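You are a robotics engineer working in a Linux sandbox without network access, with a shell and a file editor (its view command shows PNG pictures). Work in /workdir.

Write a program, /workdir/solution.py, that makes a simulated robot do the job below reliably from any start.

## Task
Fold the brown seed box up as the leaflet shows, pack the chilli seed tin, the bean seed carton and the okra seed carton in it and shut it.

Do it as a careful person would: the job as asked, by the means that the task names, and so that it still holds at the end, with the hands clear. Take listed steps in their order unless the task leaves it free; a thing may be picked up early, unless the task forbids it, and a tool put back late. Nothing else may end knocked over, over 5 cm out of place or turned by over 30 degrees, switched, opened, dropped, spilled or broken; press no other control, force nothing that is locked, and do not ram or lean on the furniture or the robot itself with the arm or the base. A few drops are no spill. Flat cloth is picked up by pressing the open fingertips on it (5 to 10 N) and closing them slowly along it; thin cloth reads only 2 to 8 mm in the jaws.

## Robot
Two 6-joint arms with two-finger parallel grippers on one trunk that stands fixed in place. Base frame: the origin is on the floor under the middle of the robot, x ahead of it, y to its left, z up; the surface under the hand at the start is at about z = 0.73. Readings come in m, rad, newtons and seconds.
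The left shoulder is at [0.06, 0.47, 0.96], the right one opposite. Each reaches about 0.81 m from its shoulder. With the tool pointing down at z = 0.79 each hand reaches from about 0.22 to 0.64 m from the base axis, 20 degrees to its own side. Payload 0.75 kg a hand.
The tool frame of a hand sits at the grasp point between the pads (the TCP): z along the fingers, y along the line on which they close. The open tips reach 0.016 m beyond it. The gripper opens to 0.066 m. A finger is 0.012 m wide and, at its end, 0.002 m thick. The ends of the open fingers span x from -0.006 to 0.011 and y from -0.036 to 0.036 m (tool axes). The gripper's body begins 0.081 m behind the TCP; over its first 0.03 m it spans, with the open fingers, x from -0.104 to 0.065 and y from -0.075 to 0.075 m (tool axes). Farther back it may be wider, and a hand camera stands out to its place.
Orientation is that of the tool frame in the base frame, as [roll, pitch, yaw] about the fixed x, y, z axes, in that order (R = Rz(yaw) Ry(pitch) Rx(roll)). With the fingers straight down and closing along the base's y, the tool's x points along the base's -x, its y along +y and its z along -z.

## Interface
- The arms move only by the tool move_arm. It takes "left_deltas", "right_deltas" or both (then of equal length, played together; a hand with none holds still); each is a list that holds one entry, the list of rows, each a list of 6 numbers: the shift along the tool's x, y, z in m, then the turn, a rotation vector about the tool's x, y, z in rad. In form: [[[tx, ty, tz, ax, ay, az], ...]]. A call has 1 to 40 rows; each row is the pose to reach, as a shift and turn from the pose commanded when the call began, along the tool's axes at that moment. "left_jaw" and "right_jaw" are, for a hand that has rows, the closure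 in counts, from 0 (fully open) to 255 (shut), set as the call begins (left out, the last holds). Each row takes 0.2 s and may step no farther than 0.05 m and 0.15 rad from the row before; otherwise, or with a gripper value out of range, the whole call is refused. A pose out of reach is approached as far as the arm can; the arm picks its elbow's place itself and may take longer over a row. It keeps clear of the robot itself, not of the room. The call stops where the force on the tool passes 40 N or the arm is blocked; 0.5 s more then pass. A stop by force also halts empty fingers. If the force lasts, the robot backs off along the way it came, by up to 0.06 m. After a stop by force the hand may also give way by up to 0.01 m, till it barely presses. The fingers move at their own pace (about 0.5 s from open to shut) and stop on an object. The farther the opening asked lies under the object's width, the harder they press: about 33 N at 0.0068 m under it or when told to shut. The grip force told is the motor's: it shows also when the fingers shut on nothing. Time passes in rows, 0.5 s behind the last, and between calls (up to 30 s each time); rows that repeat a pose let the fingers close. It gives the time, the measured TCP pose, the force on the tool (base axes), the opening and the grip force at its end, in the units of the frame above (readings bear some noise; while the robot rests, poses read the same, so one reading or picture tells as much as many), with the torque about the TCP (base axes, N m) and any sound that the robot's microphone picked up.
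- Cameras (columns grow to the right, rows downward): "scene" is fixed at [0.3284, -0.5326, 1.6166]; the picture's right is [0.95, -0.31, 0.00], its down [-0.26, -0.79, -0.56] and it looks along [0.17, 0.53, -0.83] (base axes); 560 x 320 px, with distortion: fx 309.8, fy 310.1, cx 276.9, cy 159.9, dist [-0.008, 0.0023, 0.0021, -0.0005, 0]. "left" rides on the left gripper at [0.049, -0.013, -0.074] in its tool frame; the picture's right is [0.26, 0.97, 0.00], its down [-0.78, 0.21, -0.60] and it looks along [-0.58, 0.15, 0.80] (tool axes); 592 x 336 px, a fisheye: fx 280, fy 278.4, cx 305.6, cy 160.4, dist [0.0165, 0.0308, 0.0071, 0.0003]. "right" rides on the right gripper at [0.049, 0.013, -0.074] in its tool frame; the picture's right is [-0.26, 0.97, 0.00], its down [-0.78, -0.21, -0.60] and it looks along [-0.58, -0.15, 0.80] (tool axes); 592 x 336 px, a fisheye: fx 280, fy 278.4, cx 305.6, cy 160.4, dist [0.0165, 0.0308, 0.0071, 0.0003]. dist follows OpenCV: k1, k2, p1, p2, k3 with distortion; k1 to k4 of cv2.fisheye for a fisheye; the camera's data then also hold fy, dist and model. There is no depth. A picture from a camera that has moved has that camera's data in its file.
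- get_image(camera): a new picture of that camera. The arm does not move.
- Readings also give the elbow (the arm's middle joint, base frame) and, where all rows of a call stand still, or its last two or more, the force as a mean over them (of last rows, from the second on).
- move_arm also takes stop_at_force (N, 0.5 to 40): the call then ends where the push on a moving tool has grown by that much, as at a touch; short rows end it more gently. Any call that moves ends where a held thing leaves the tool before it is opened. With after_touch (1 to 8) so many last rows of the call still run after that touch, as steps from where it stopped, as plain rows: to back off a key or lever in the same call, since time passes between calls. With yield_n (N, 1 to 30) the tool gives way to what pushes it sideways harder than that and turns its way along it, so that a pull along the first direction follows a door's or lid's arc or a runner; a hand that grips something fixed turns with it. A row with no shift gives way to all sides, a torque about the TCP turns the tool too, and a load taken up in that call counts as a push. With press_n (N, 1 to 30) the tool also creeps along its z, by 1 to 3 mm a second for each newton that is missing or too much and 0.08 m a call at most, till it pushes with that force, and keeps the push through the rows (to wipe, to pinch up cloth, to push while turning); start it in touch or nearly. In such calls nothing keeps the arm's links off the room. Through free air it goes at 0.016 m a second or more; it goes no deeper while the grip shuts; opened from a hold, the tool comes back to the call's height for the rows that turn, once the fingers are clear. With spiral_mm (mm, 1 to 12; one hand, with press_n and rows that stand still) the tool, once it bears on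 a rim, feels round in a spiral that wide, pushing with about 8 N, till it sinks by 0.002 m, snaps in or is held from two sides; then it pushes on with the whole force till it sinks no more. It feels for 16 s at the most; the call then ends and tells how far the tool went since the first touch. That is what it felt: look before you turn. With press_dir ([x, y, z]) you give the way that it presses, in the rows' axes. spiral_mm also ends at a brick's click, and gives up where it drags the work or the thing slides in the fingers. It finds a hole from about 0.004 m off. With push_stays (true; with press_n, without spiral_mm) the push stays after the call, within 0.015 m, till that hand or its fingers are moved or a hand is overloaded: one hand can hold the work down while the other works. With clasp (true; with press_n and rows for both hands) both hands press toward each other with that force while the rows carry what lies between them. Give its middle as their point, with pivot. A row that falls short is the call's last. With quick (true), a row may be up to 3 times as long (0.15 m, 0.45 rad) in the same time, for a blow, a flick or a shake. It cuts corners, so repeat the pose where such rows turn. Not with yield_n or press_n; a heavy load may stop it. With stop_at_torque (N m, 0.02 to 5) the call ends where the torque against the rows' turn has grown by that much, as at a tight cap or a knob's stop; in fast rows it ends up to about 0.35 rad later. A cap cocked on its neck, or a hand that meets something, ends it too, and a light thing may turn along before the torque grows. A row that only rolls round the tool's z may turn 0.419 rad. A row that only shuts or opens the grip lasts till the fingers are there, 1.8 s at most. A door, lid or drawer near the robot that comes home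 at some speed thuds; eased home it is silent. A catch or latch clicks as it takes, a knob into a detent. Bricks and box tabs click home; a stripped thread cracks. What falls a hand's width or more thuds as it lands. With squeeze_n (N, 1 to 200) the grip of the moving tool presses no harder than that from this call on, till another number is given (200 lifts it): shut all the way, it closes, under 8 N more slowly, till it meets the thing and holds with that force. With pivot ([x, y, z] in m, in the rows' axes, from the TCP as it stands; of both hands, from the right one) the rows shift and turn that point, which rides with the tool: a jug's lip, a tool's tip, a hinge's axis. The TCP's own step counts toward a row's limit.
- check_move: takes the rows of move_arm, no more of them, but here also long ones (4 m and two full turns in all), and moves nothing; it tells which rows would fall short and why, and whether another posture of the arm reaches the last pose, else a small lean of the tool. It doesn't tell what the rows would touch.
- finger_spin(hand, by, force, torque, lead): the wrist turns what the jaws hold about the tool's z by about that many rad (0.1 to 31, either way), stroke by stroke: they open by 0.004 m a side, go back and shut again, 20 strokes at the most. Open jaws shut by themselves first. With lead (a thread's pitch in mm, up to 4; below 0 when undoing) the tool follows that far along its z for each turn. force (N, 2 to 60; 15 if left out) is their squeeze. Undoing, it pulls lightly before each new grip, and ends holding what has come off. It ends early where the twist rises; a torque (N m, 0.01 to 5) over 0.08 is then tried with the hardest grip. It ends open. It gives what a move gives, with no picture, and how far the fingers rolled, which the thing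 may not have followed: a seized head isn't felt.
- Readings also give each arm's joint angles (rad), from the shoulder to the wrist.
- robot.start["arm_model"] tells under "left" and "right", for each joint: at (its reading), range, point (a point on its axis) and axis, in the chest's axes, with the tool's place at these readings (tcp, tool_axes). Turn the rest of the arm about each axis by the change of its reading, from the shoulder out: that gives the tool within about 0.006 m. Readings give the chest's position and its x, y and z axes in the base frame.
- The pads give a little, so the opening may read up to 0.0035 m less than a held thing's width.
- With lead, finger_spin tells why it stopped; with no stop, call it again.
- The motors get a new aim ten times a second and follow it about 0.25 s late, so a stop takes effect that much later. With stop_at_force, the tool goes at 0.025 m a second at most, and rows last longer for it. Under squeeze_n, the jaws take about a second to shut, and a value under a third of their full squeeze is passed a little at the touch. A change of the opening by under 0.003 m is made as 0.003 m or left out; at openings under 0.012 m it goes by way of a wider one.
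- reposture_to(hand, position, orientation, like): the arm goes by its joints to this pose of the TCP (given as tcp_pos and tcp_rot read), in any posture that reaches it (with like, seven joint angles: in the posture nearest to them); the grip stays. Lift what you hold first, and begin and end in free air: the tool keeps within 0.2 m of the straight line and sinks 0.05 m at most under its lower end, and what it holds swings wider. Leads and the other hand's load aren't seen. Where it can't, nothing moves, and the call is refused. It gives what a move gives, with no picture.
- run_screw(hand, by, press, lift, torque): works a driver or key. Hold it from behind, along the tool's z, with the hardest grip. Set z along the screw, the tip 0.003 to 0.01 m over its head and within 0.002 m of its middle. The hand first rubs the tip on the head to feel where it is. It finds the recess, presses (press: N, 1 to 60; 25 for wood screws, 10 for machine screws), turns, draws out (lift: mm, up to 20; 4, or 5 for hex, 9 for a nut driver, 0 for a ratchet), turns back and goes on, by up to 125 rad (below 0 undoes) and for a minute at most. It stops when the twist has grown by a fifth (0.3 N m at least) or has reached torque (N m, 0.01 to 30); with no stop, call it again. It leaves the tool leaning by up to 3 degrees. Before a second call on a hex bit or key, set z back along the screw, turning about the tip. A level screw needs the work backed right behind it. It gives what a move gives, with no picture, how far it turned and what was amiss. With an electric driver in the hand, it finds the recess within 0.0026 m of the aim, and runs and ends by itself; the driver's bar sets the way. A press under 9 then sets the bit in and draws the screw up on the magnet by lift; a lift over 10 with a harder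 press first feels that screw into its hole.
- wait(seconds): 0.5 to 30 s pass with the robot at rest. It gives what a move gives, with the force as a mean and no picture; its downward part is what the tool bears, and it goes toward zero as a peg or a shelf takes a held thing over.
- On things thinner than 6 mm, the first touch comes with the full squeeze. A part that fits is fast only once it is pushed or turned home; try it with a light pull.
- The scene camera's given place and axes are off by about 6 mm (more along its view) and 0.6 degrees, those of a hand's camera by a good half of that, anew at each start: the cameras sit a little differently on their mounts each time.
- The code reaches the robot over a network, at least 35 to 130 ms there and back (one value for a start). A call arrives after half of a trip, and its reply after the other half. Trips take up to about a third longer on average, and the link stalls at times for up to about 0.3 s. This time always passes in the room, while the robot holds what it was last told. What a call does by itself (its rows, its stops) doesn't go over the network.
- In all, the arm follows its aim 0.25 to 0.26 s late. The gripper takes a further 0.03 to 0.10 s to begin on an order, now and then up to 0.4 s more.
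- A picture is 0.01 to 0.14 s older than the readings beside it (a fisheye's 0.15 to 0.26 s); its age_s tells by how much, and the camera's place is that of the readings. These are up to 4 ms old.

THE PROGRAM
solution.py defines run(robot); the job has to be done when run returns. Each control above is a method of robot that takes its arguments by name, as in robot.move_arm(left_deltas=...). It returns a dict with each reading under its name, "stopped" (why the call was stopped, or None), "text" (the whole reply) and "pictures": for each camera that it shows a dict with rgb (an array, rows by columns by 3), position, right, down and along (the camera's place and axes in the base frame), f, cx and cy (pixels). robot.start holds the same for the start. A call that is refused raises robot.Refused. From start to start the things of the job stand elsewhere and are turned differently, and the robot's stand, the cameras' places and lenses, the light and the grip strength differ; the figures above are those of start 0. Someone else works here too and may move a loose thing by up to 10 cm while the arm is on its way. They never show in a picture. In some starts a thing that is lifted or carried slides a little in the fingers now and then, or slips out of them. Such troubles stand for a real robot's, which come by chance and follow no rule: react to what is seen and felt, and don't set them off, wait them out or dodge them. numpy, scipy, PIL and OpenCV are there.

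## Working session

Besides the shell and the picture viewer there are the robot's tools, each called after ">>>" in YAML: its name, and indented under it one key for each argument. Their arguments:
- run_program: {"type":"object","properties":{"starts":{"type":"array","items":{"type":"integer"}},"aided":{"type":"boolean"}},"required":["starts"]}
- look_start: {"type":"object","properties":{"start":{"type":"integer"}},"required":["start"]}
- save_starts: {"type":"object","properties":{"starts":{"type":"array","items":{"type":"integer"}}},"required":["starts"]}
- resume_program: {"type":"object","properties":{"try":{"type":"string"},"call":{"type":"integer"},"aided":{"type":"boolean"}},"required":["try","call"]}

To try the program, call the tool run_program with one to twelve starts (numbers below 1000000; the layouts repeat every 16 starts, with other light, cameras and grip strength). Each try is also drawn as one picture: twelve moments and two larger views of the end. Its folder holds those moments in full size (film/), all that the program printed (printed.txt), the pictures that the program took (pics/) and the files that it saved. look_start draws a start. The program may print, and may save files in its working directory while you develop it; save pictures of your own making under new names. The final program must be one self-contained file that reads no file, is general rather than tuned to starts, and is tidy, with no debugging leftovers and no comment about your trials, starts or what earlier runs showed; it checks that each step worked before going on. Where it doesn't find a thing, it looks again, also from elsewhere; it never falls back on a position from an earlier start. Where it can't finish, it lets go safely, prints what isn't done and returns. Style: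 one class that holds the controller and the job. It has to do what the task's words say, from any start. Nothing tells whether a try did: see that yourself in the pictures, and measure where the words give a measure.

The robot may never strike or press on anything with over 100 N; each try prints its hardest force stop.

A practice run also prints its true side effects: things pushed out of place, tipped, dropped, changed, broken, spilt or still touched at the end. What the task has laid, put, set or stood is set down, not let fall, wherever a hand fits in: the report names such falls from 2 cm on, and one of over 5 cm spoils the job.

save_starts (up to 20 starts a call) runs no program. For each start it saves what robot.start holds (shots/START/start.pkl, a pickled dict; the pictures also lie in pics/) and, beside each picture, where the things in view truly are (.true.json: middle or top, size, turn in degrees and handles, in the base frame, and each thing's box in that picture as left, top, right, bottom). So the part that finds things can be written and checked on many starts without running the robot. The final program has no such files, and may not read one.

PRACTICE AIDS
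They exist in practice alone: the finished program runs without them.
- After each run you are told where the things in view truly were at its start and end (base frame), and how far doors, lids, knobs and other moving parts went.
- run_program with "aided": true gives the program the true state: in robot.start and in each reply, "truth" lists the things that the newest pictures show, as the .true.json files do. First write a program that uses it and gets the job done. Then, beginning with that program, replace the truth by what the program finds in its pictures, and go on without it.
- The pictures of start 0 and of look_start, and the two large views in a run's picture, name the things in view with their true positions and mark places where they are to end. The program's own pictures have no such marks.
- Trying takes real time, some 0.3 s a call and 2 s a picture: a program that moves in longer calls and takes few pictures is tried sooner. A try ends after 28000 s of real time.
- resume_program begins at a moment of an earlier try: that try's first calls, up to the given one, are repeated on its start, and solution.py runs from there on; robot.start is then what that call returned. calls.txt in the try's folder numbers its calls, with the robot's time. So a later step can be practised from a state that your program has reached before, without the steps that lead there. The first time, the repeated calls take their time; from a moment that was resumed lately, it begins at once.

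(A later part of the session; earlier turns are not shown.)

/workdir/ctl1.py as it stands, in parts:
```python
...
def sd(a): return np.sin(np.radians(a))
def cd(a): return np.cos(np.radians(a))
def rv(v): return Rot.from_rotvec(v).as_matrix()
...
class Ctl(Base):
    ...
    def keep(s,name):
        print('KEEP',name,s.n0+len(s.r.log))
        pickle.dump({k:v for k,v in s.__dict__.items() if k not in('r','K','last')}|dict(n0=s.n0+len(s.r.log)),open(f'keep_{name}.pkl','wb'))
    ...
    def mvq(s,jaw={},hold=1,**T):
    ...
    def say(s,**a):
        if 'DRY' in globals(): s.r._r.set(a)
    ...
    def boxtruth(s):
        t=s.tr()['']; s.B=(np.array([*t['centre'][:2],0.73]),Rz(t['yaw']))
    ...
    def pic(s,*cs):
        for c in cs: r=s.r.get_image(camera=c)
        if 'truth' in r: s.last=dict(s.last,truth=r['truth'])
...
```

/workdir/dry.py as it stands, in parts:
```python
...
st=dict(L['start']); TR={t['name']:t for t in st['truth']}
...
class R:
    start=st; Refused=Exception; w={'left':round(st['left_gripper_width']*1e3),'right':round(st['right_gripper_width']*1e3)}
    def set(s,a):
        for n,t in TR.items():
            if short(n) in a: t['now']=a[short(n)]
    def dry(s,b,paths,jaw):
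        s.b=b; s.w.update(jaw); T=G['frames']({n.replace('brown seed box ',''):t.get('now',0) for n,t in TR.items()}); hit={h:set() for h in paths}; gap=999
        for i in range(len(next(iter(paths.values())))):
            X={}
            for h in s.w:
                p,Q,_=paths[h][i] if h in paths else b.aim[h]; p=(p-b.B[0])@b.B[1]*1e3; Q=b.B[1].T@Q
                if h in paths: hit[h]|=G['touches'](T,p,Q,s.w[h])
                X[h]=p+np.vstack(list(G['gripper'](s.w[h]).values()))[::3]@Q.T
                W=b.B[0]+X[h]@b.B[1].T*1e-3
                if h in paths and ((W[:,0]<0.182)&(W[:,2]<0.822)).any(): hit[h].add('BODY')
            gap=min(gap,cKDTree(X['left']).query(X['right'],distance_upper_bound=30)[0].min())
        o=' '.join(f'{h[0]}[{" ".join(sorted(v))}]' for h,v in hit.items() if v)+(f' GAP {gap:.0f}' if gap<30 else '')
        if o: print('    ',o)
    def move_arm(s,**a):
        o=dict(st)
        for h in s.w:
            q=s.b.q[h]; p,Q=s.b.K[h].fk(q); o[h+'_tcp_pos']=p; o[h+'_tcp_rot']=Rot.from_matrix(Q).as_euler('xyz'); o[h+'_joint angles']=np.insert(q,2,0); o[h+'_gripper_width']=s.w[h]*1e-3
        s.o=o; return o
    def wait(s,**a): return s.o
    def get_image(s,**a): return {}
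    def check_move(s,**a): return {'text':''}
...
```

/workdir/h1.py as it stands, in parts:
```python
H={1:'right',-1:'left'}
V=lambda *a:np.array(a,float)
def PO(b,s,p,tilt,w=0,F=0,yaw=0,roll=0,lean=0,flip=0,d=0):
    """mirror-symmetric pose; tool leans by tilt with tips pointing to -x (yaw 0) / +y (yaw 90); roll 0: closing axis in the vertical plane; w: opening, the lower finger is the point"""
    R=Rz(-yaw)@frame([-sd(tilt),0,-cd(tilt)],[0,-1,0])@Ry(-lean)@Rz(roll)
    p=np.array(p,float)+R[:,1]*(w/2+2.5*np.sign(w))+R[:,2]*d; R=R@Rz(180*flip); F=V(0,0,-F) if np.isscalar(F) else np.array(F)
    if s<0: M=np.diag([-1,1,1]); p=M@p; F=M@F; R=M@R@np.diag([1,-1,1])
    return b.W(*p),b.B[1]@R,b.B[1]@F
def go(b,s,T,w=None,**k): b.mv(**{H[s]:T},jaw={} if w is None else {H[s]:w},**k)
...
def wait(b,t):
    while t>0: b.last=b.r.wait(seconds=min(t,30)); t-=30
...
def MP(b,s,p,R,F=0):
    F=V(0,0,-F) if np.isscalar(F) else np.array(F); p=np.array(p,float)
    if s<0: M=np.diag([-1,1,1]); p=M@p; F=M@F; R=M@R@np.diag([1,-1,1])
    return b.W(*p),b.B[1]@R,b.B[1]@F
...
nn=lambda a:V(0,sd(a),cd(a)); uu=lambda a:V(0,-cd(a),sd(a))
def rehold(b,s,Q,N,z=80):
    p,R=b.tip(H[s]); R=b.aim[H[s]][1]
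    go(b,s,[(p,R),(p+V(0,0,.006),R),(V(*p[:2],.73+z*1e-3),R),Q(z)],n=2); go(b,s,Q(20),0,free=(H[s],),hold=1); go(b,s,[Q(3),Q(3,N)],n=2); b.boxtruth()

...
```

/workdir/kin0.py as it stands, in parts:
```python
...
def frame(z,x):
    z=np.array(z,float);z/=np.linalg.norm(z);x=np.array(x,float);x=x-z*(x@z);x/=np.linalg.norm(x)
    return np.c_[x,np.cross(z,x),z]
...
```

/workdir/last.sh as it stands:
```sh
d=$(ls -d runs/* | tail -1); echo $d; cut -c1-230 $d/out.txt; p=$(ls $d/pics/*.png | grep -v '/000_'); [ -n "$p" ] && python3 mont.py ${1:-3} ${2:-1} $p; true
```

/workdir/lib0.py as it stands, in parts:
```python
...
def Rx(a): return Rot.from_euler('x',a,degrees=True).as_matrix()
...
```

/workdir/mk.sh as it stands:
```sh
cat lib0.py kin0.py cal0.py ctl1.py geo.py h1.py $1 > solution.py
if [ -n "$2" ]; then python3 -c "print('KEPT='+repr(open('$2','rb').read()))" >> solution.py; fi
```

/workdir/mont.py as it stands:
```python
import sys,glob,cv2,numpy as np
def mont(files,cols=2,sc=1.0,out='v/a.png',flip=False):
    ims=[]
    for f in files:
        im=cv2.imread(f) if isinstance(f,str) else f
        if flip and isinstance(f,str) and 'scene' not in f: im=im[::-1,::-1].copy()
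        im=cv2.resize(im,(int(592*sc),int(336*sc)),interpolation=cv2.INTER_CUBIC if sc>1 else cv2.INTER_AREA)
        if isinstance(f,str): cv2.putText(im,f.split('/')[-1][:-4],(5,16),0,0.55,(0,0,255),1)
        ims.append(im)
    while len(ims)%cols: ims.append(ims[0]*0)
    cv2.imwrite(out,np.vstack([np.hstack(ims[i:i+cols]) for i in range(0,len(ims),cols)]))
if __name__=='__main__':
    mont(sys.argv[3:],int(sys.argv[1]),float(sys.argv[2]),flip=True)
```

View /workdir/start0/pics/000_scene.png

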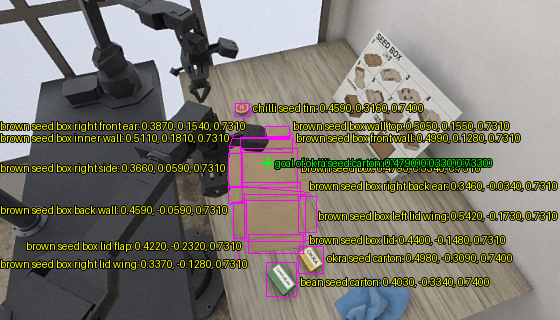

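```bash
cd /workdir && cut -c1-200 runs/037_start14/out.txt | tail -32; python3 mont.py 2 1 runs/037_start14/pics/{186_left,202_left,218_left,220_left}.png; python3 - <<'E'
import json
d=json.load(open([f for f in __import__('glob').glob('shots/14/pics/*scene*true.json')][0]))
for t in (d if isinstance(d,list) else d['things']): print(t)
E
```

```text
drag #51 | box 2,-0,2 y-108 t0 lbe=-16 lfe=-16 ls=89 rbe=-19 rfe=-19 rlw=4 rs=88
 rest #60 | box 1,0,2 y-108 t0 rfe=87 rs=85
 rest #69 | box 0,0,2 y-108 t0 lfe=86 ls=86
 rest #78 | box 0,0,2 y-108 t0 rbe=87 rs=87
 rest #87 | box 1,0,2 y-108 t0 lbe=86
KEEP ears 90
hold #99 | l -68.6,-145.9,10.8 e -0,1,-1 F -3,-3,6 w29.6 | r 3.4,-14.7,2.8 e 3,0,-0 F -4,2,19 w0.0 | box -1,-1,1 y-108 t0 fw=7 ls=87
85 #100 | l -77.2,-64.9,74.8 e -2,2,-2 F -1,-13,5 w30.2 | box 0,0,1 y-108 t0 fw=82 iw=3 lfe=89 rfe=89 wt=5
rest #102 | box 0,0,1 y-108 t0 fw=45 iw=1 lfe=86 rfe=87 wt=2
KEEP up 104
deep #112 | l 3.4,-80.9,52.5 e 1,-1,1 F -2,-6,7 w2.1 | box 0,0,2 y-108 t0 fw=78 lfe=88
c #113 | l 2.4,-78.3,53.4 e 0,4,2 F -5,-9,4 w2.1 | box 0,0,2 y-108 t0 fw=80 iw=5 rfe=88 wt=24
c #114 | l 2.6,-93.7,46.7 e 1,4,3 F -4,-9,6 w2.1 | box 0,0,2 y-108 t0 fw=59 lfe=86 rfe=87 wt=49
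c #115 | l 2.2,-98.3,41.0 e 0,3,2 F -5,-12,6 w2.1 | box 0,0,2 y-108 t0 fw=50 wt=90
w #116 | l 2.2,-98.0,41.1 e 0,3,2 F -3,-8,5 w2.1 | box 0,0,2 y-108 t0 
rest #119 | l 1.1,-92.2,107.8 e -1,1,-1 F 1,-0,-7 w25.2 | box 0,0,2 y-108 t0 fw=46 iw=2 wt=51
KEEP pre 119
up #126 | l -30.0,-40.6,64.0 e 0,-2,-4 F -5,-11,4 w0.0 | box 0,0,1 y-108 t0 fw=85 iw=4 lfe=89 rfe=89 wt=70
g85 #127 | l -30.2,-34.9,53.6 e -0,-1,-3 F -4,-10,5 w0.0 | box 0,0,1 y-108 t0 fw=89 iw=6 lfe=94 rfe=93 rs=88 wt=83
g100 #128 | l -30.2,-36.2,45.6 e -0,-3,-3 F -3,-9,8 w0.0 | box 0,0,1 y-108 t0 fw=87 iw=8 lfe=90 ls=90 rfe=91 rs=90 wt=96
g120 #129 | l -29.7,-38.3,37.4 e 0,-3,-1 F -2,-7,9 w0.0 | box 0,0,1 y-108 t0 iw=25 wt=98
g140 #130 | l -32.4,-44.4,25.8 e -2,-4,-4 F -4,-4,6 w0.0 | box 0,-1,1 y-108 t0 iw=53
g160 #131 | l -32.1,-47.9,22.6 e -2,1,-0 F -4,-1,7 w0.0 | box 0,-1,1 y-108 t0 fw=89 iw=62 wt=96
g172 #132 | l -32.1,-51.9,24.0 e -2,3,4 F -4,1,7 w0.0 | box 1,-3,1 y-107 t0 wt=97
g184 #133 | l -33.1,-55.5,25.7 e -3,6,7 F -0,14,4 w0.0 | box 1,-5,1 y-106 t0 wt=96
KEEP in 134
off #135 | l -29.2,-11.7,76.7 e 1,-2,-3 F -0,-1,-6 w0.0 | box 7,5,1 y-107 t0 fw=51 iw=34 lfe=87 rfe=87 rs=88 wt=57
KEEP roll 136
{'name': 'brown seed box', 'centre': [0.358, -0.017, 0.731], 'size': [0.183, 0.143, 0.003], 'yaw': -88.0, 'tilt': 0, 'foot_top_z': [0.73, 0.733], 'box': [253, 158, 308, 206]}
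{'name': 'chilli seed tin', 'centre': [0.395, 0.308, 0.74], 'size': [0.051, 0.051, 0.02], 'yaw': -80.0, 'tilt': 0, 'foot_top_z': [0.73, 0.75], 'box': [234, 123, 245, 134]}
{'name': 'brown seed box inside', 'top': [0.359, -0.017, 0.733], 'size': [0.156, 0.106], 'yaw': -88.0}
{'name': 'bean seed carton', 'centre': [0.352, -0.334, 0.74], 'size': [0.075, 0.045, 0.02], 'yaw': -68.0, 'tilt': 0, 'foot_top_z': [0.73, 0.75], 'box': [323, 230, 344, 246]}
{'name': 'okra seed carton', 'centre': [0.45, -0.311, 0.74], 'size': [0.06, 0.04, 0.02], 'yaw': -93.0, 'tilt': 0, 'foot_top_z': [0.73, 0.75], 'box': [338, 208, 356, 226]}
{'name': 'brown seed box left front ear', 'centre': [0.257, 0.096, 0.731], 'handles': [[0.234, 0.085, 0.731]], 'moves': 'turns', 'axis': [-0.03, 1.0, 0.0], 'pivot': [0.286, 0.097, 0.731], 'now': -0.0, 'shut_open': [90.0, 0.0], 'box': [237, 170, 253, 184]}
{'name': 'brown seed box front wall', 'centre': [0.262, -0.02, 0.731], 'moves': 'turns', 'axis': [-0.03, 1.0, 0.0], 'pivot': [0.286, -0.019, 0.731], 'now': -0.0, 'shut_open': [90.0, 0.0], 'box': [244, 177, 282, 214]}
{'name': 'brown seed box left side', 'centre': [0.354, 0.099, 0.731], 'moves': 'turns', 'axis': [1.0, 0.03, 0.0], 'pivot': [0.355, 0.074, 0.731], 'now': 0.0, 'shut_open': [90.0, 0.0], 'box': [246, 152, 278, 177]}
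{'name': 'brown seed box wall top', 'centre': [0.234, -0.021, 0.731], 'moves': 'turns', 'axis': [-0.03, 1.0, 0.0], 'pivot': [0.238, -0.021, 0.731], 'now': -0.0, 'shut_open': [90.0, 0.0], 'box': [244, 184, 272, 214]}
{'name': 'brown seed box inner wall', 'centre': [0.208, -0.021, 0.731], 'handles': [[0.192, -0.022, 0.731]], 'moves': 'turns', 'axis': [-0.03, 1.0, 0.0], 'pivot': [0.231, -0.021, 0.731], 'now': -0.0, 'shut_open': [90.0, 0.0], 'box': [239, 185, 271, 218]}
{'name': 'brown seed box left back ear', 'centre': [0.449, 0.101, 0.731], 'handles': [[0.47, 0.092, 0.731]], 'moves': 'turns', 'axis': [0.03, -1.0, 0.0], 'pivot': [0.422, 0.101, 0.731], 'now': 0.0, 'shut_open': [90.0, 0.0], 'box': [271, 147, 287, 158]}
{'name': 'brown seed box right side', 'centre': [0.361, -0.133, 0.731], 'moves': 'turns', 'axis': [-1.0, -0.03, 0.0], 'pivot': [0.36, -0.109, 0.731], 'now': 0.0, 'shut_open': [90.0, 0.0], 'box': [283, 186, 313, 214]}
{'name': 'brown seed box back wall', 'centre': [0.453, -0.014, 0.731], 'moves': 'turns', 'axis': [0.03, -1.0, 0.0], 'pivot': [0.429, -0.015, 0.731], 'now': -0.0, 'shut_open': [90.0, 0.0], 'box': [279, 152, 316, 186]}
{'name': 'brown seed box right front ear', 'centre': [0.264, -0.135, 0.731], 'handles': [[0.241, -0.132, 0.731]], 'moves': 'turns', 'axis': [-0.03, 1.0, 0.0], 'pivot': [0.293, -0.135, 0.731], 'now': -0.0, 'shut_open': [90.0, 0.0], 'box': [272, 206, 291, 221]}
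{'name': 'brown seed box right back ear', 'centre': [0.456, -0.13, 0.731], 'handles': [[0.476, -0.125, 0.731]], 'moves': 'turns', 'axis': [0.03, -1.0, 0.0], 'pivot': [0.429, -0.131, 0.731], 'now': 0.0, 'shut_open': [90.0, 0.0], 'box': [309, 181, 316, 192]}
{'name': 'brown seed box left lid wing', 'centre': [0.544, 0.093, 0.731], 'handles': [[0.554, 0.108, 0.731]], 'moves': 'turns', 'axis': [1.0, 0.03, 0.0], 'pivot': [0.541, 0.075, 0.731], 'now': 0.0, 'shut_open': [90.0, 0.0], 'box': [287, 134, 309, 152]}
```

View /workdir/v/a.png

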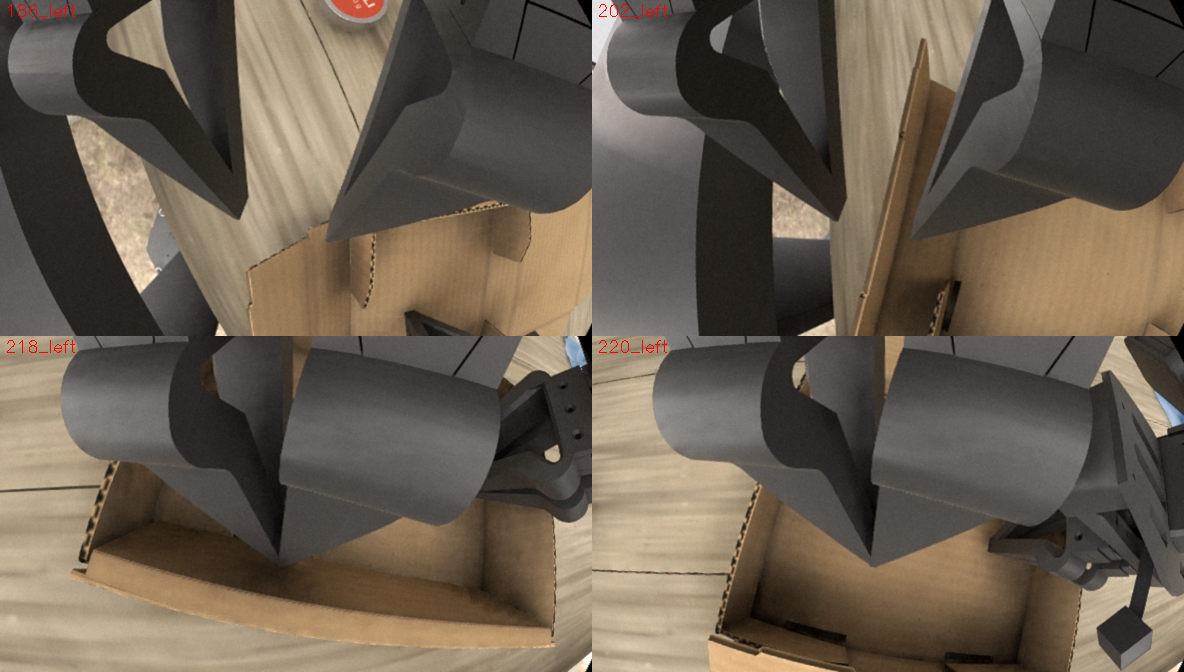

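```bash
cd /workdir && cat >> h1.py <<'E'
def roll2(b,s=-1,wt0=55,iw0=37,wt1=85,X=10,tilt=14):
    h=H[s];o=H[-s]; Q=lambda z,F=0:PO(b,-s,(52,20,z),20,0,F); w=50
    go(b,s,PO(b,s,(X+30,-90,125),15,roll=90)); rehold(b,-s,Q,20)
    O=lambda lean:Rx(lean)@frame([-sd(tilt),0,-cd(tilt)],[-1,0,0])
    def S(th,wt,a,r=33,off=0,N=None):
        lean=np.interp(a,[100,150],[18,0]); N=np.interp(a,[105,150,200,250],[0,3,7,8]) if N is None else N
        p=V(X,-71.5,1.5)+48*uu(th)+7*uu(th+wt)+r*uu(a)-nn(a)*(off+1.5+2.5*max(0,sd(a)))
        return MP(b,s,p-Rx(lean)@V(0,w/2,0),O(lean),N*nn(a))
    a0=48+wt0+iw0
    b.mvq(**{h:MP(b,s,(X,-125,120),O(10))[:2]},jaw={h:w}); go(b,s,S(48,wt0,a0,off=18,N=0),free=(h,),hold=1)
    a1=min(a0+55,200)
    go(b,s,[S(48+41*t,wt0+5*t,a0+(a1-a0)*t) for t in np.linspace(0,1,9)]); b.st('up',h); b.say(fw=89,wt=85,iw=65)
    f=lambda t:S(89,wt0+5+(wt1-wt0-5)*t,a1+(245-a1)*t,33+4*t)
    for t in (0,.33,.67):
        go(b,s,[f(x) for x in np.linspace(t,t+.33,7)]); b.st(f'g{t}',h)
    b.keep('in')
    P=lambda z,lean=0,F=0:MP(b,s,V(X,-68+z*sd(-lean),z),O(lean),F)
    go(b,s,P(16),0,n=4,hold=3); b.st('pinch',h); b.pic(h); b.keep('pinch')
    return P
E
cat > e16.py <<'E'
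def exp(b):
    b.boxtruth(); h='left'; s=-1
    P=roll2(b)
    for l in (8,0,-10,-20,0):
        go(b,s,P(16,l),n=5,hold=1); b.st(f'l{l}',h)
    go(b,s,P(16),30,n=4); b.pic(h); b.st('open',h)
E
sh mk.sh e16.py runs/038_start14/keep_out.pkl; python3 dry.py runs/038_start14 | sed 's/f[+-]:[a-z]* *//g; s/[lr]\[\]//g' | tr -s ' \n' ' '
```

```text
 -- up -- g0 -- g0.33 -- g0.67 KEEP in 154 -- pinch KEEP pinch 156 -- l8 -- l0 GAP 20 -- l-10 GAP 4 -- l-20 GAP 8 -- l0 -- open 
```

```bash
cd /workdir && sed -i 's/P=roll2(b)/P=roll2(b,X=22)/' e16.py; sh mk.sh e16.py runs/038_start14/keep_out.pkl; python3 dry.py runs/038_start14 | sed 's/f[+-]:[a-z]* *//g; s/[lr]\[\]//g' | tr -s ' \n' ' '; tail -2 runs/038_start14/calls.txt
```

```text
 -- up -- g0 -- g0.33 -- g0.67 KEEP in 154 -- pinch KEEP pinch 156 -- l8 -- l0 GAP 24 -- l-10 GAP 15 -- l-20 GAP 16 -- l0 -- open 186 580.7 s move_arm
187 580.8 s get_image
```

>>> resume_program:
  try: "runs/038_start14"
  call: 187
  aided: true

```text
start 14: the program ran to its end; ended at 601 s after 12 calls; force stops 1, the hardest at 44 N; side effects: seed box is still touched; seed box front is still touched; seed box inner is still touched; picture: runs/039_start14/film.png
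truly, at the start (base frame, m): brown seed box middle [0.358, -0.017, 0.731], turned -88.0 degrees; chilli seed tin middle [0.395, 0.308, 0.74], turned -80.0 degrees; brown seed box inside top [0.359, -0.017, 0.733], turned -88.0 degrees; bean seed carton middle [0.352, -0.334, 0.74], turned -68.0 degrees; okra seed carton middle [0.45, -0.311, 0.74], turned -93.0 degrees; brown seed box left front ear middle [0.257, 0.096, 0.731], turned to -0.0 degrees (shut 90.0, open 0.0); brown seed box front wall middle [0.262, -0.02, 0.731], turned to -0.0 degrees (shut 90.0, open 0.0); brown seed box left side middle [0.354, 0.099, 0.731], turned to 0.0 degrees (shut 90.0, open 0.0); brown seed box wall top middle [0.234, -0.021, 0.731], turned to -0.0 degrees (shut 90.0, open 0.0); brown seed box inner wall middle [0.208, -0.021, 0.731], turned to -0.0 degrees (shut 90.0, open 0.0); brown seed box left back ear middle [0.449, 0.101, 0.731], turned to 0.0 degrees (shut 90.0, open 0.0); brown seed box right side middle [0.361, -0.133, 0.731], turned to 0.0 degrees (shut 90.0, open 0.0); brown seed box back wall middle [0.453, -0.014, 0.731], turned to -0.0 degrees (shut 90.0, open 0.0); brown seed box right front ear middle [0.264, -0.135, 0.731], turned to -0.0 degrees (shut 90.0, open 0.0); brown seed box right back ear middle [0.456, -0.13, 0.731], turned to 0.0 degrees (shut 90.0, open 0.0); brown seed box left lid wing middle [0.544, 0.093, 0.731], turned to 0.0 degrees (shut 90.0, open 0.0)
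truly, at the end (base frame, m): brown seed box middle [0.361, 0.032, 0.731], turned -101.0 degrees; chilli seed tin middle [0.395, 0.308, 0.74], turned -80.0 degrees; brown seed box inside top [0.363, 0.032, 0.733], turned -101.0 degrees; bean seed carton middle [0.352, -0.334, 0.74], turned -68.0 degrees; okra seed carton middle [0.45, -0.311, 0.74], turned -93.0 degrees; brown seed box wall top middle [0.295, 0.045, 0.781], turned to 57.0 degrees (shut 90.0, open 0.0); brown seed box inner wall middle [0.32, 0.04, 0.778], turned to 43.1 degrees (shut 90.0, open 0.0); brown seed box right side middle [0.344, -0.058, 0.756], turned to 89.8 degrees (shut 90.0, open 0.0); brown seed box front wall middle [0.291, 0.045, 0.756], turned to 91.2 degrees (shut 90.0, open 0.0); brown seed box right back ear middle [0.418, -0.045, 0.756], turned to 86.5 degrees (shut 90.0, open 0.0); brown seed box left side middle [0.379, 0.122, 0.756], turned to 88.6 degrees (shut 90.0, open 0.0); brown seed box back wall middle [0.455, 0.014, 0.732], turned to 0.0 degrees (shut 90.0, open 0.0); brown seed box left back ear middle [0.442, 0.083, 0.756], turned to 86.3 degrees (shut 90.0, open 0.0); brown seed box lid middle [0.544, -0.003, 0.732], turned to -0.0 degrees (shut 90.0, open 0.0); brown seed box right lid wing middle [0.527, -0.107, 0.733], turned to 3.7 degrees (shut 90.0, open 0.0); brown seed box left lid wing middle [0.567, 0.099, 0.732], turned to 0.6 degrees (shut 90.0, open 0.0)
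truly, parts that move: brown seed box left front ear turns from 90 (shut) to 0 (open) degrees: -0 at the start, -0 to 107.8 on the way, 107.8 at the end; brown seed box front wall turns from 90 (shut) to 0 (open) degrees: -0 at the start, -0 to 91.2 on the way, 91.2 at the end; brown seed box left side turns from 90 (shut) to 0 (open) degrees: 0 at the start, 0 to 90.1 on the way, 88.6 at the end; brown seed box wall top turns from 90 (shut) to 0 (open) degrees: -0 at the start, -0 to 96.5 on the way, 57 at the end; brown seed box inner wall turns from 90 (shut) to 0 (open) degrees: -0 at the start, -0 to 66.8 on the way, 43.1 at the end; brown seed box left back ear turns from 90 (shut) to 0 (open) degrees: 0 at the start, 0 to 86.5 on the way, 86.3 at the end; brown seed box right side turns from 90 (shut) to 0 (open) degrees: 0 at the start, 0 to 89.8 on the way, 89.8 at the end; brown seed box back wall turns from 90 (shut) to 0 (open) degrees: -0 at the start, -0 to -0 on the way, 0 at the end
```

```bash
cd /workdir && sh last.sh 2 1
```

```text
runs/039_start14
up #151 | l -22.4,-61.5,52.2 e -0,-2,6 F -10,-9,18 w48.9 | box 1,0,1 y-100 t0 fw=86 iw=42 lfe=89 rfe=116 rs=85 wt=58
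g0 #152 | l -20.8,-59.1,50.2 e 1,2,15 F -5,1,25 w49.6 | box 2,0,1 y-101 t0 fw=89 rfe=120 rs=86 wt=56
g0.33 #153 | l -19.4,-57.9,48.3 e 3,8,23 F -3,9,33 w50.0 | box 3,-0,1 y-101 t0 fw=91 iw=44 lfe=100 rfe=123 rs=88 wt=55
NOTE ['stopped in row 5 (left hand): the force on the tool passed its limit at 44 N (the readings are from after the stop); the commanded pose is now the measured one']
abort #154 | l -19.0,-57.4,47.8 e 3,8,22 F -4,-4,4 w49.1 | r 52.7,17.3,2.5 e 1,-3,-0 F 1,-2,2 w0.0 | box 4,-0,1 y-101 t0 lfe=108 ls=89 rs=90 wt=57
Traceback (most recent call last):
  File "solution.py", line 193, in run
    try: exp(b)
         ~~~^^^
  File "solution.py", line 379, in exp
    P=roll2(b,X=22)
  File "solution.py", line 372, in roll2
    go(b,s,[f(x) for x in np.linspace(t,t+.33,7)]); b.st(f'g{t}',h)
    ~~^^^^^^^^^^^^^^^^^^^^^^^^^^^^^^^^^^^^^^^^^^^^
  File "solution.py", line 245, in go
    def go(b,s,T,w=None,**k): b.mv(**{H[s]:T},jaw={} if w is None else {H[s]:w},**k)
                              ~~~~^^^^^^^^^^^^^^^^^^^^^^^^^^^^^^^^^^^^^^^^^^^^^^^^^^
SystemError
```

```bash
cd /workdir && sed -i 's/P=roll2(b,X=22)/P=roll2(b,X=22,wt0=52,iw0=3,wt1=95)/' e16.py; sed -i 's/a1=min(a0+55,200)/a1=a0+53/' h1.py; sh mk.sh e16.py runs/037_start14/keep_pre.pkl; python3 dry.py runs/037_start14 75 | sed 's/f[+-]:[a-z]* *//g; s/[lr]\[\]//g' | tr -s ' \n' ' '
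```

```text
 -- up -- g0 -- g0.33 -- g0.67 KEEP in 129 -- pinch KEEP pinch 131 -- l8 -- l0 GAP 24 -- l-10 GAP 15 -- l-20 GAP 16 -- l0 -- open 
```

>>> resume_program:
  try: "runs/037_start14"
  call: 162
  aided: true

```text
start 14: the program ran to its end; ended at 556 s after 13 calls; force stops 1, the hardest at 40 N; side effects: seed box front is still touched; seed box inner is still touched; picture: runs/040_start14/film.png
truly, at the start (base frame, m): brown seed box middle [0.358, -0.017, 0.731], turned -88.0 degrees; chilli seed tin middle [0.395, 0.308, 0.74], turned -80.0 degrees; brown seed box inside top [0.359, -0.017, 0.733], turned -88.0 degrees; bean seed carton middle [0.352, -0.334, 0.74], turned -68.0 degrees; okra seed carton middle [0.45, -0.311, 0.74], turned -93.0 degrees; brown seed box left front ear middle [0.257, 0.096, 0.731], turned to -0.0 degrees (shut 90.0, open 0.0); brown seed box front wall middle [0.262, -0.02, 0.731], turned to -0.0 degrees (shut 90.0, open 0.0); brown seed box left side middle [0.354, 0.099, 0.731], turned to 0.0 degrees (shut 90.0, open 0.0); brown seed box wall top middle [0.234, -0.021, 0.731], turned to -0.0 degrees (shut 90.0, open 0.0); brown seed box inner wall middle [0.208, -0.021, 0.731], turned to -0.0 degrees (shut 90.0, open 0.0); brown seed box left back ear middle [0.449, 0.101, 0.731], turned to 0.0 degrees (shut 90.0, open 0.0); brown seed box right side middle [0.361, -0.133, 0.731], turned to 0.0 degrees (shut 90.0, open 0.0); brown seed box back wall middle [0.453, -0.014, 0.731], turned to -0.0 degrees (shut 90.0, open 0.0); brown seed box right front ear middle [0.264, -0.135, 0.731], turned to -0.0 degrees (shut 90.0, open 0.0); brown seed box right back ear middle [0.456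, -0.13, 0.731], turned to 0.0 degrees (shut 90.0, open 0.0); brown seed box left lid wing middle [0.544, 0.093, 0.731], turned to 0.0 degrees (shut 90.0, open 0.0)
truly, at the end (base frame, m): brown seed box middle [0.357, 0.041, 0.733], turned -109.0 degrees; chilli seed tin middle [0.395, 0.308, 0.74], turned -80.0 degrees; brown seed box inside top [0.359, 0.04, 0.734], turned -109.0 degrees; bean seed carton middle [0.352, -0.334, 0.74], turned -68.0 degrees; okra seed carton middle [0.45, -0.311, 0.74], turned -93.0 degrees; brown seed box inner wall middle [0.295, 0.062, 0.758], turned to 107.5 degrees (shut 90.0, open 0.0); brown seed box front wall middle [0.289, 0.064, 0.756], turned to 89.9 degrees (shut 90.0, open 0.0); brown seed box wall top middle [0.292, 0.063, 0.781], turned to 72.7 degrees (shut 90.0, open 0.0); brown seed box right back ear middle [0.402, -0.044, 0.758], turned to 86.3 degrees (shut 90.0, open 0.0); brown seed box right side middle [0.327, -0.047, 0.757], turned to 88.4 degrees (shut 90.0, open 0.0); brown seed box back wall middle [0.448, 0.01, 0.733], turned to -0.6 degrees (shut 90.0, open 0.0); brown seed box left side middle [0.387, 0.128, 0.757], turned to 88.5 degrees (shut 90.0, open 0.0); brown seed box right front ear middle [0.272, 0.003, 0.757], turned to 89.6 degrees (shut 90.0, open 0.0); brown seed box left back ear middle [0.444, 0.08, 0.758], turned to 86.1 degrees (shut 90.0, open 0.0); brown seed box lid middle [0.534, -0.019, 0.732], turned to -0.4 degrees (shut 90.0, open 0.0); brown seed box right lid wing middle [0.503, -0.12, 0.733], turned to 3.7 degrees (shut 90.0, open 0.0)
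truly, parts that move: brown seed box left front ear turns from 90 (shut) to 0 (open) degrees: -0 at the start, -15.7 to 149.6 on the way, 89.6 at the end; brown seed box front wall turns from 90 (shut) to 0 (open) degrees: -0 at the start, -0.1 to 91.3 on the way, 89.9 at the end; brown seed box left side turns from 90 (shut) to 0 (open) degrees: 0 at the start, 0 to 89.1 on the way, 88.5 at the end; brown seed box wall top turns from 90 (shut) to 0 (open) degrees: -0 at the start, -0 to 89.8 on the way, 72.7 at the end; brown seed box inner wall turns from 90 (shut) to 0 (open) degrees: -0 at the start, -0 to 117 on the way, 107.5 at the end; brown seed box left back ear turns from 90 (shut) to 0 (open) degrees: 0 at the start, -16.1 to 149.8 on the way, 86.1 at the end; brown seed box right side turns from 90 (shut) to 0 (open) degrees: 0 at the start, 0 to 90.1 on the way, 88.4 at the end; brown seed box back wall turns from 90 (shut) to 0 (open) degrees: -0 at the start, -1.4 to 0.9 on the way, -0.6 at the end
```

```bash
cd /workdir && sh last.sh 2 1
```

```text
runs/040_start14
up #126 | l -21.4,-64.0,67.8 e 1,-2,-1 F -6,-12,5 w49.8 | box 0,0,1 y-108 t0 fw=86 iw=5 lfe=89 rfe=96 rs=82 wt=67
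g0 #127 | l -21.6,-56.3,54.2 e 0,0,4 F -4,-7,16 w49.6 | box 0,0,1 y-108 t0 fw=91 iw=38 lfe=94 rfe=102 wt=53
g0.33 #128 | l -20.8,-58.4,45.7 e 1,2,14 F -2,5,26 w50.0 | box 0,0,1 y-108 t0 iw=70 lfe=106 rfe=99 rs=84 wt=37
g0.67 #129 | l -20.1,-72.9,25.6 e 2,0,10 F 3,13,16 w51.4 | box 1,-1,1 y-108 t0 fw=88 iw=101 lfe=90 rfe=89 rs=85 wt=47
KEEP in 129
NOTE ['stopped in row 2 (right hand): the force on the tool passed its limit at 40 N (the readings are from after the stop); the commanded pose is now the measured one']
abort #130 | l -20.3,-77.0,20.7 e 2,-4,5 F 3,3,-0 w10.7 | r 52.2,15.2,4.5 e -0,-4,2 F 1,-0,1 w0.0 | box 8,-10,2 y-108 t0 fw=90 iw=117 rs=87 wt=59
Traceback (most recent call last):
  File "solution.py", line 193, in run
    try: exp(b)
         ~~~^^^
  File "solution.py", line 379, in exp
    P=roll2(b,X=22,wt0=52,iw0=3,wt1=95)
  File "solution.py", line 375, in roll2
    go(b,s,P(16),0,n=4,hold=3); b.st('pinch',h); b.pic(h); b.keep('pinch')
    ~~^^^^^^^^^^^^^^^^^^^^^^^^
  File "solution.py", line 245, in go
    def go(b,s,T,w=None,**k): b.mv(**{H[s]:T},jaw={} if w is None else {H[s]:w},**k)
                              ~~~~^^^^^^^^^^^^^^^^^^^^^^^^^^^^^^^^^^^^^^^^^^^^^^^^^^
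SystemError
```

```bash
cd /workdir && cat > e17.py <<'E'
def exp(b):
    b.pic('left'); b.boxtruth(); h='left'; s=-1; b.strict=0
    wait(b,1); print(b.last['text'][:300]); b.st('w',h)
    p,R,_=b.aim[h]
    go(b,s,(p,R),30,n=4); b.pic(h); b.st('open',h)
    go(b,s,(p+V(0,0,.09),R),60,n=4); b.pic(h,'right'); b.st('up',h); b.keep('a')
E
sh mk.sh e17.py; tail -1 runs/040_start14/calls.txt
```

```text
175 556.3 s get_image
```

>>> resume_program:
  try: "runs/040_start14"
  call: 175
  aided: true

```text
start 14: the program ran to its end; ended at 561 s after 7 calls; force stops 1, the hardest at 40 N; side effects: none; picture: runs/041_start14/film.png
truly, at the start (base frame, m): brown seed box middle [0.358, -0.017, 0.731], turned -88.0 degrees; chilli seed tin middle [0.395, 0.308, 0.74], turned -80.0 degrees; brown seed box inside top [0.359, -0.017, 0.733], turned -88.0 degrees; bean seed carton middle [0.352, -0.334, 0.74], turned -68.0 degrees; okra seed carton middle [0.45, -0.311, 0.74], turned -93.0 degrees; brown seed box left front ear middle [0.257, 0.096, 0.731], turned to -0.0 degrees (shut 90.0, open 0.0); brown seed box front wall middle [0.262, -0.02, 0.731], turned to -0.0 degrees (shut 90.0, open 0.0); brown seed box left side middle [0.354, 0.099, 0.731], turned to 0.0 degrees (shut 90.0, open 0.0); brown seed box wall top middle [0.234, -0.021, 0.731], turned to -0.0 degrees (shut 90.0, open 0.0); brown seed box inner wall middle [0.208, -0.021, 0.731], turned to -0.0 degrees (shut 90.0, open 0.0); brown seed box left back ear middle [0.449, 0.101, 0.731], turned to 0.0 degrees (shut 90.0, open 0.0); brown seed box right side middle [0.361, -0.133, 0.731], turned to 0.0 degrees (shut 90.0, open 0.0); brown seed box back wall middle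 [0.453, -0.014, 0.731], turned to -0.0 degrees (shut 90.0, open 0.0); brown seed box right front ear middle [0.264, -0.135, 0.731], turned to -0.0 degrees (shut 90.0, open 0.0); brown seed box right back ear middle [0.456, -0.13, 0.731], turned to 0.0 degrees (shut 90.0, open 0.0); brown seed box left lid wing middle [0.544, 0.093, 0.731], turned to 0.0 degrees (shut 90.0, open 0.0)
truly, at the end (base frame, m): brown seed box middle [0.356, 0.042, 0.732], turned -109.0 degrees; chilli seed tin middle [0.395, 0.308, 0.74], turned -80.0 degrees; brown seed box inside top [0.357, 0.041, 0.733], turned -109.0 degrees; bean seed carton middle [0.352, -0.334, 0.74], turned -68.0 degrees; okra seed carton middle [0.45, -0.311, 0.74], turned -93.0 degrees; brown seed box right back ear middle [0.401, -0.043, 0.756], turned to 86.2 degrees (shut 90.0, open 0.0); brown seed box right side middle [0.326, -0.045, 0.756], turned to 88.5 degrees (shut 90.0, open 0.0); brown seed box back wall middle [0.446, 0.01, 0.732], turned to -0.1 degrees (shut 90.0, open 0.0); brown seed box inner wall middle [0.283, 0.067, 0.783], turned to 58.7 degrees (shut 90.0, open 0.0); brown seed box right front ear middle [0.269, 0.005, 0.756], turned to 87.1 degrees (shut 90.0, open 0.0); brown seed box wall top middle [0.261, 0.075, 0.772], turned to 52.1 degrees (shut 90.0, open 0.0); brown seed box left front ear middle [0.31, 0.124, 0.756], turned to 86.4 degrees (shut 90.0, open 0.0); brown seed box left back ear middle [0.443, 0.081, 0.756], turned to 86.1 degrees (shut 90.0, open 0.0); brown seed box front wall middle [0.274, 0.07, 0.75], turned to 51.3 degrees (shut 90.0, open 0.0); brown seed box left side middle [0.386, 0.129, 0.756], turned to 88.4 degrees (shut 90.0, open 0.0); brown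 seed box lid middle [0.532, -0.019, 0.732], turned to 0.0 degrees (shut 90.0, open 0.0)
truly, parts that move: brown seed box left front ear turns from 90 (shut) to 0 (open) degrees: -0 at the start, -0 to 106.5 on the way, 86.4 at the end; brown seed box front wall turns from 90 (shut) to 0 (open) degrees: -0 at the start, -0 to 91.3 on the way, 51.3 at the end; brown seed box left side turns from 90 (shut) to 0 (open) degrees: 0 at the start, 0 to 88.5 on the way, 88.4 at the end; brown seed box wall top turns from 90 (shut) to 0 (open) degrees: -0 at the start, -0 to 72.8 on the way, 52.1 at the end; brown seed box inner wall turns from 90 (shut) to 0 (open) degrees: -0 at the start, -0 to 117 on the way, 58.7 at the end; brown seed box left back ear turns from 90 (shut) to 0 (open) degrees: 0 at the start, 0 to 86.5 on the way, 86.1 at the end; brown seed box right side turns from 90 (shut) to 0 (open) degrees: 0 at the start, 0 to 88.5 on the way, 88.5 at the end; brown seed box back wall turns from 90 (shut) to 0 (open) degrees: -0 at the start, -0.6 to 0.1 on the way, -0.1 at the end
```

```bash
cd /workdir && sh last.sh 2 1
```

```text
runs/041_start14
time_s: 558.0
left_tcp_pos: [0.3061, 0.0921, 0.7705]
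left_tcp_rot: [3.135, -0.299, -1.826]
left_contact_force: [1.7, -2.9, -0.7]
left_mean force: [1.61, -2.78, -0.33]
left_torque: [0.15, 0.18, -0.12]
left_gripper_width: 0.0082
left_gripper_force: 32.2
left_joint angles: [0.887, 0.565, 0.0, 1.831, 0.
w #2 | l -27.3,-67.4,21.1 e -0,0,0 F 2,3,-1 w8.2 | box 0,0,2 y-109 t0 fw=90 iw=108 lbe=86 lfe=90 ls=88 rbe=86 rfe=90 rs=88 wt=72
open #4 | l -28.0,-65.7,22.9 e -1,2,2 F 1,2,-1 w30.4 | box 0,-7,2 y-108 t0 fw=87 iw=80 wt=67
up #7 | l -26.5,-63.3,121.3 e 1,4,10 F -0,-0,-7 w60.5 | box -1,-1,2 y-109 t0 fw=51 iw=59 lfe=86 rfe=87 wt=52
KEEP a 7
```

```bash
cd /workdir && cat > e17.py <<'E'
def exp(b):
    b.pic('left'); b.boxtruth(); h='left'; s=-1; b.strict=0
    wait(b,1); b.st('w',h)
    p,R,_=b.aim[h]; ax=b.B[1][:,0]
    for l in (-8,-16,-24,0):
        go(b,s,(p,rv(ax*np.radians(l))@R),n=5,hold=1); b.st(f'l{l}',h)
    Q=lambda z,F=0:PO(b,1,(62,-66,z),28,0,F)
    go(b,1,[PO(b,1,(48,20,80),20),PO(b,1,(80,0,80),28),Q(80),Q(62)],free=('right',),hold=1)
    for F in (0,5,10,15,20,25):
        go(b,1,Q(52,F),n=4); b.st(f'F{F}','right')
    go(b,s,(p,R),30,n=4); b.pic(h); b.st('open',h)
    go(b,1,[Q(52),Q(90)],n=4); b.st('rel',h)
    go(b,s,(p+V(0,0,.09),R),60,n=4); b.pic(h,'right'); b.st('up',h); b.keep('a')
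E
sh mk.sh e17.py; python3 dry.py runs/040_start14 | sed 's/f[+-]:[a-z]* *//g; s/[lr]\[\]//g' | tr -s ' \n' ' '
```

```text
Traceback (most recent call last): File "<string>", line 193, in run File "<string>", line 379, in exp File "<string>", line 248, in wait File "<string>", line 82, in f AttributeError: 'R' object has no attribute 'o' 
```

```bash
cd /workdir && sed -i 's/    start=st; Refused/    o=st; start=st; Refused/' dry.py; python3 dry.py runs/040_start14 | sed 's/f[+-]:[a-z]* *//g; s/[lr]\[\]//g' | tr -s ' \n' ' '
```

```text
-- w -- l-8 GAP 21 -- l-16 GAP 14 -- l-24 GAP 16 -- l0 -- F0 -- F5 -- F10 -- F15 -- F20 -- F25 -- open -- rel -- up KEEP a 19 
```

>>> resume_program:
  try: "runs/040_start14"
  call: 175
  aided: true

```text
start 14: the program ran to its end; ended at 581 s after 19 calls; force stops 0; side effects: none; picture: runs/042_start14/film.png
truly, at the start (base frame, m): brown seed box middle [0.358, -0.017, 0.731], turned -88.0 degrees; chilli seed tin middle [0.395, 0.308, 0.74], turned -80.0 degrees; brown seed box inside top [0.359, -0.017, 0.733], turned -88.0 degrees; bean seed carton middle [0.352, -0.334, 0.74], turned -68.0 degrees; okra seed carton middle [0.45, -0.311, 0.74], turned -93.0 degrees; brown seed box left front ear middle [0.257, 0.096, 0.731], turned to -0.0 degrees (shut 90.0, open 0.0); brown seed box front wall middle [0.262, -0.02, 0.731], turned to -0.0 degrees (shut 90.0, open 0.0); brown seed box left side middle [0.354, 0.099, 0.731], turned to 0.0 degrees (shut 90.0, open 0.0); brown seed box wall top middle [0.234, -0.021, 0.731], turned to -0.0 degrees (shut 90.0, open 0.0); brown seed box inner wall middle [0.208, -0.021, 0.731], turned to -0.0 degrees (shut 90.0, open 0.0); brown seed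 box left back ear middle [0.449, 0.101, 0.731], turned to 0.0 degrees (shut 90.0, open 0.0); brown seed box right side middle [0.361, -0.133, 0.731], turned to 0.0 degrees (shut 90.0, open 0.0); brown seed box back wall middle [0.453, -0.014, 0.731], turned to -0.0 degrees (shut 90.0, open 0.0); brown seed box right front ear middle [0.264, -0.135, 0.731], turned to -0.0 degrees (shut 90.0, open 0.0); brown seed box right back ear middle [0.456, -0.13, 0.731], turned to 0.0 degrees (shut 90.0, open 0.0); brown seed box left lid wing middle [0.544, 0.093, 0.731], turned to 0.0 degrees (shut 90.0, open 0.0)
truly, at the end (base frame, m): brown seed box middle [0.358, 0.033, 0.732], turned -108.0 degrees; chilli seed tin middle [0.395, 0.308, 0.74], turned -80.0 degrees; brown seed box inside top [0.359, 0.033, 0.733], turned -108.0 degrees; bean seed carton middle [0.352, -0.334, 0.74], turned -68.0 degrees; okra seed carton middle [0.45, -0.311, 0.74], turned -93.0 degrees; brown seed box wall top middle [0.293, 0.055, 0.78], turned to 81.6 degrees (shut 90.0, open 0.0); brown seed box inner wall middle [0.296, 0.053, 0.757], turned to 97.5 degrees (shut 90.0, open 0.0); brown seed box front wall middle [0.29, 0.056, 0.756], turned to 89.5 degrees (shut 90.0, open 0.0); brown seed box right side middle [0.329, -0.054, 0.756], turned to 88.8 degrees (shut 90.0, open 0.0); brown seed box left side middle [0.386, 0.121, 0.756], turned to 88.8 degrees (shut 90.0, open 0.0); brown seed box right back ear middle [0.404, -0.05, 0.756], turned to 86.2 degrees (shut 90.0, open 0.0); brown seed box left back ear middle [0.445, 0.073, 0.756], turned to 86.1 degrees (shut 90.0, open 0.0); brown seed box back wall middle [0.449, 0.004, 0.732], turned to -0.0 degrees (shut 90.0, open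 0.0); brown seed box right lid wing middle [0.505, -0.125, 0.733], turned to 4.0 degrees (shut 90.0, open 0.0); brown seed box lid middle [0.535, -0.025, 0.731], turned to 0.0 degrees (shut 90.0, open 0.0); brown seed box left lid wing middle [0.57, 0.074, 0.732], turned to 0.6 degrees (shut 90.0, open 0.0)
truly, parts that move: brown seed box left front ear turns from 90 (shut) to 0 (open) degrees: -0 at the start, -0 to -0 on the way, -0 at the end; brown seed box front wall turns from 90 (shut) to 0 (open) degrees: -0 at the start, -0 to 90.6 on the way, 89.5 at the end; brown seed box left side turns from 90 (shut) to 0 (open) degrees: 0 at the start, 0 to 88.8 on the way, 88.8 at the end; brown seed box wall top turns from 90 (shut) to 0 (open) degrees: -0 at the start, -0 to 81.6 on the way, 81.6 at the end; brown seed box inner wall turns from 90 (shut) to 0 (open) degrees: -0 at the start, -0 to 108.3 on the way, 97.5 at the end; brown seed box left back ear turns from 90 (shut) to 0 (open) degrees: 0 at the start, 0 to 86.1 on the way, 86.1 at the end; brown seed box right side turns from 90 (shut) to 0 (open) degrees: 0 at the start, 0 to 88.8 on the way, 88.8 at the end; brown seed box back wall turns from 90 (shut) to 0 (open) degrees: -0 at the start, -1.3 to 6.4 on the way, -0 at the end
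```

```bash
cd /workdir && sh last.sh 2 1
```

```text
runs/042_start14
w #2 | l -27.4,-67.2,21.0 e -0,0,0 F 2,2,0 w8.2 | box 0,0,2 y-109 t0 fw=90 iw=108 lbe=86 ls=88 rbe=86 rfe=90 rlw=4 rs=88 wt=72
l-8 #3 | l -28.4,-63.6,28.9 e -1,4,8 F -9,-15,3 w8.4 | box 0,2,6 y-109 t4 bw=4 iw=105 wt=77
NOTE ['heard: click, click']
l-16 #4 | l -28.0,-61.9,33.1 e -1,5,12 F -11,-18,7 w9.9 | box 1,4,8 y-109 t5 bw=5 iw=101 wt=85
l-24 #5 | l -28.6,-61.8,35.0 e -1,6,14 F -12,-22,11 w13.7 | box 0,5,9 y-109 t6 wt=87
l0 #6 | l -26.1,-62.9,27.3 e 1,4,6 F 7,14,-10 w8.4 | box 1,4,8 y-108 t1 bw=-0 wt=81
F0 #8 | r 60.8,-65.7,55.7 e -1,0,4 F 1,-0,8 w0.0 | box -1,6,11 y-109 t5 wt=77
F5 #9 | r 61.8,-66.8,54.3 e -0,-1,2 F 2,2,10 w0.0 | box -1,5,11 y-109 t6 
F10 #10 | r 62.1,-67.0,54.3 e 0,-1,2 F -1,0,13 w0.0 | box -1,5,11 y-109 t6 
F15 #11 | r 62.6,-67.2,54.1 e 1,-1,2 F -7,0,17 w0.0 | box -1,5,11 y-109 t6 wt=79
F20 #12 | r 63.2,-67.2,54.0 e 1,-1,2 F -16,3,22 w0.0 | box -0,4,11 y-109 t6 wt=78
F25 #13 | r 64.1,-67.8,53.9 e 2,-2,2 F -15,3,26 w0.0 | box 1,4,11 y-109 t6 
open #15 | l -24.4,-63.5,31.8 e 3,4,11 F 2,0,-6 w30.2 | box 8,3,3 y-108 t1 iw=98 wt=80
rel #16 | l -24.3,-63.1,32.4 e 3,4,12 F 1,1,-7 w30.2 | box 7,4,2 y-108 t0 wt=81
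up #19 | l -24.9,-62.0,121.3 e 3,5,10 F -0,-0,-7 w60.3 | box 7,4,2 y-108 t0 
KEEP a 19
```

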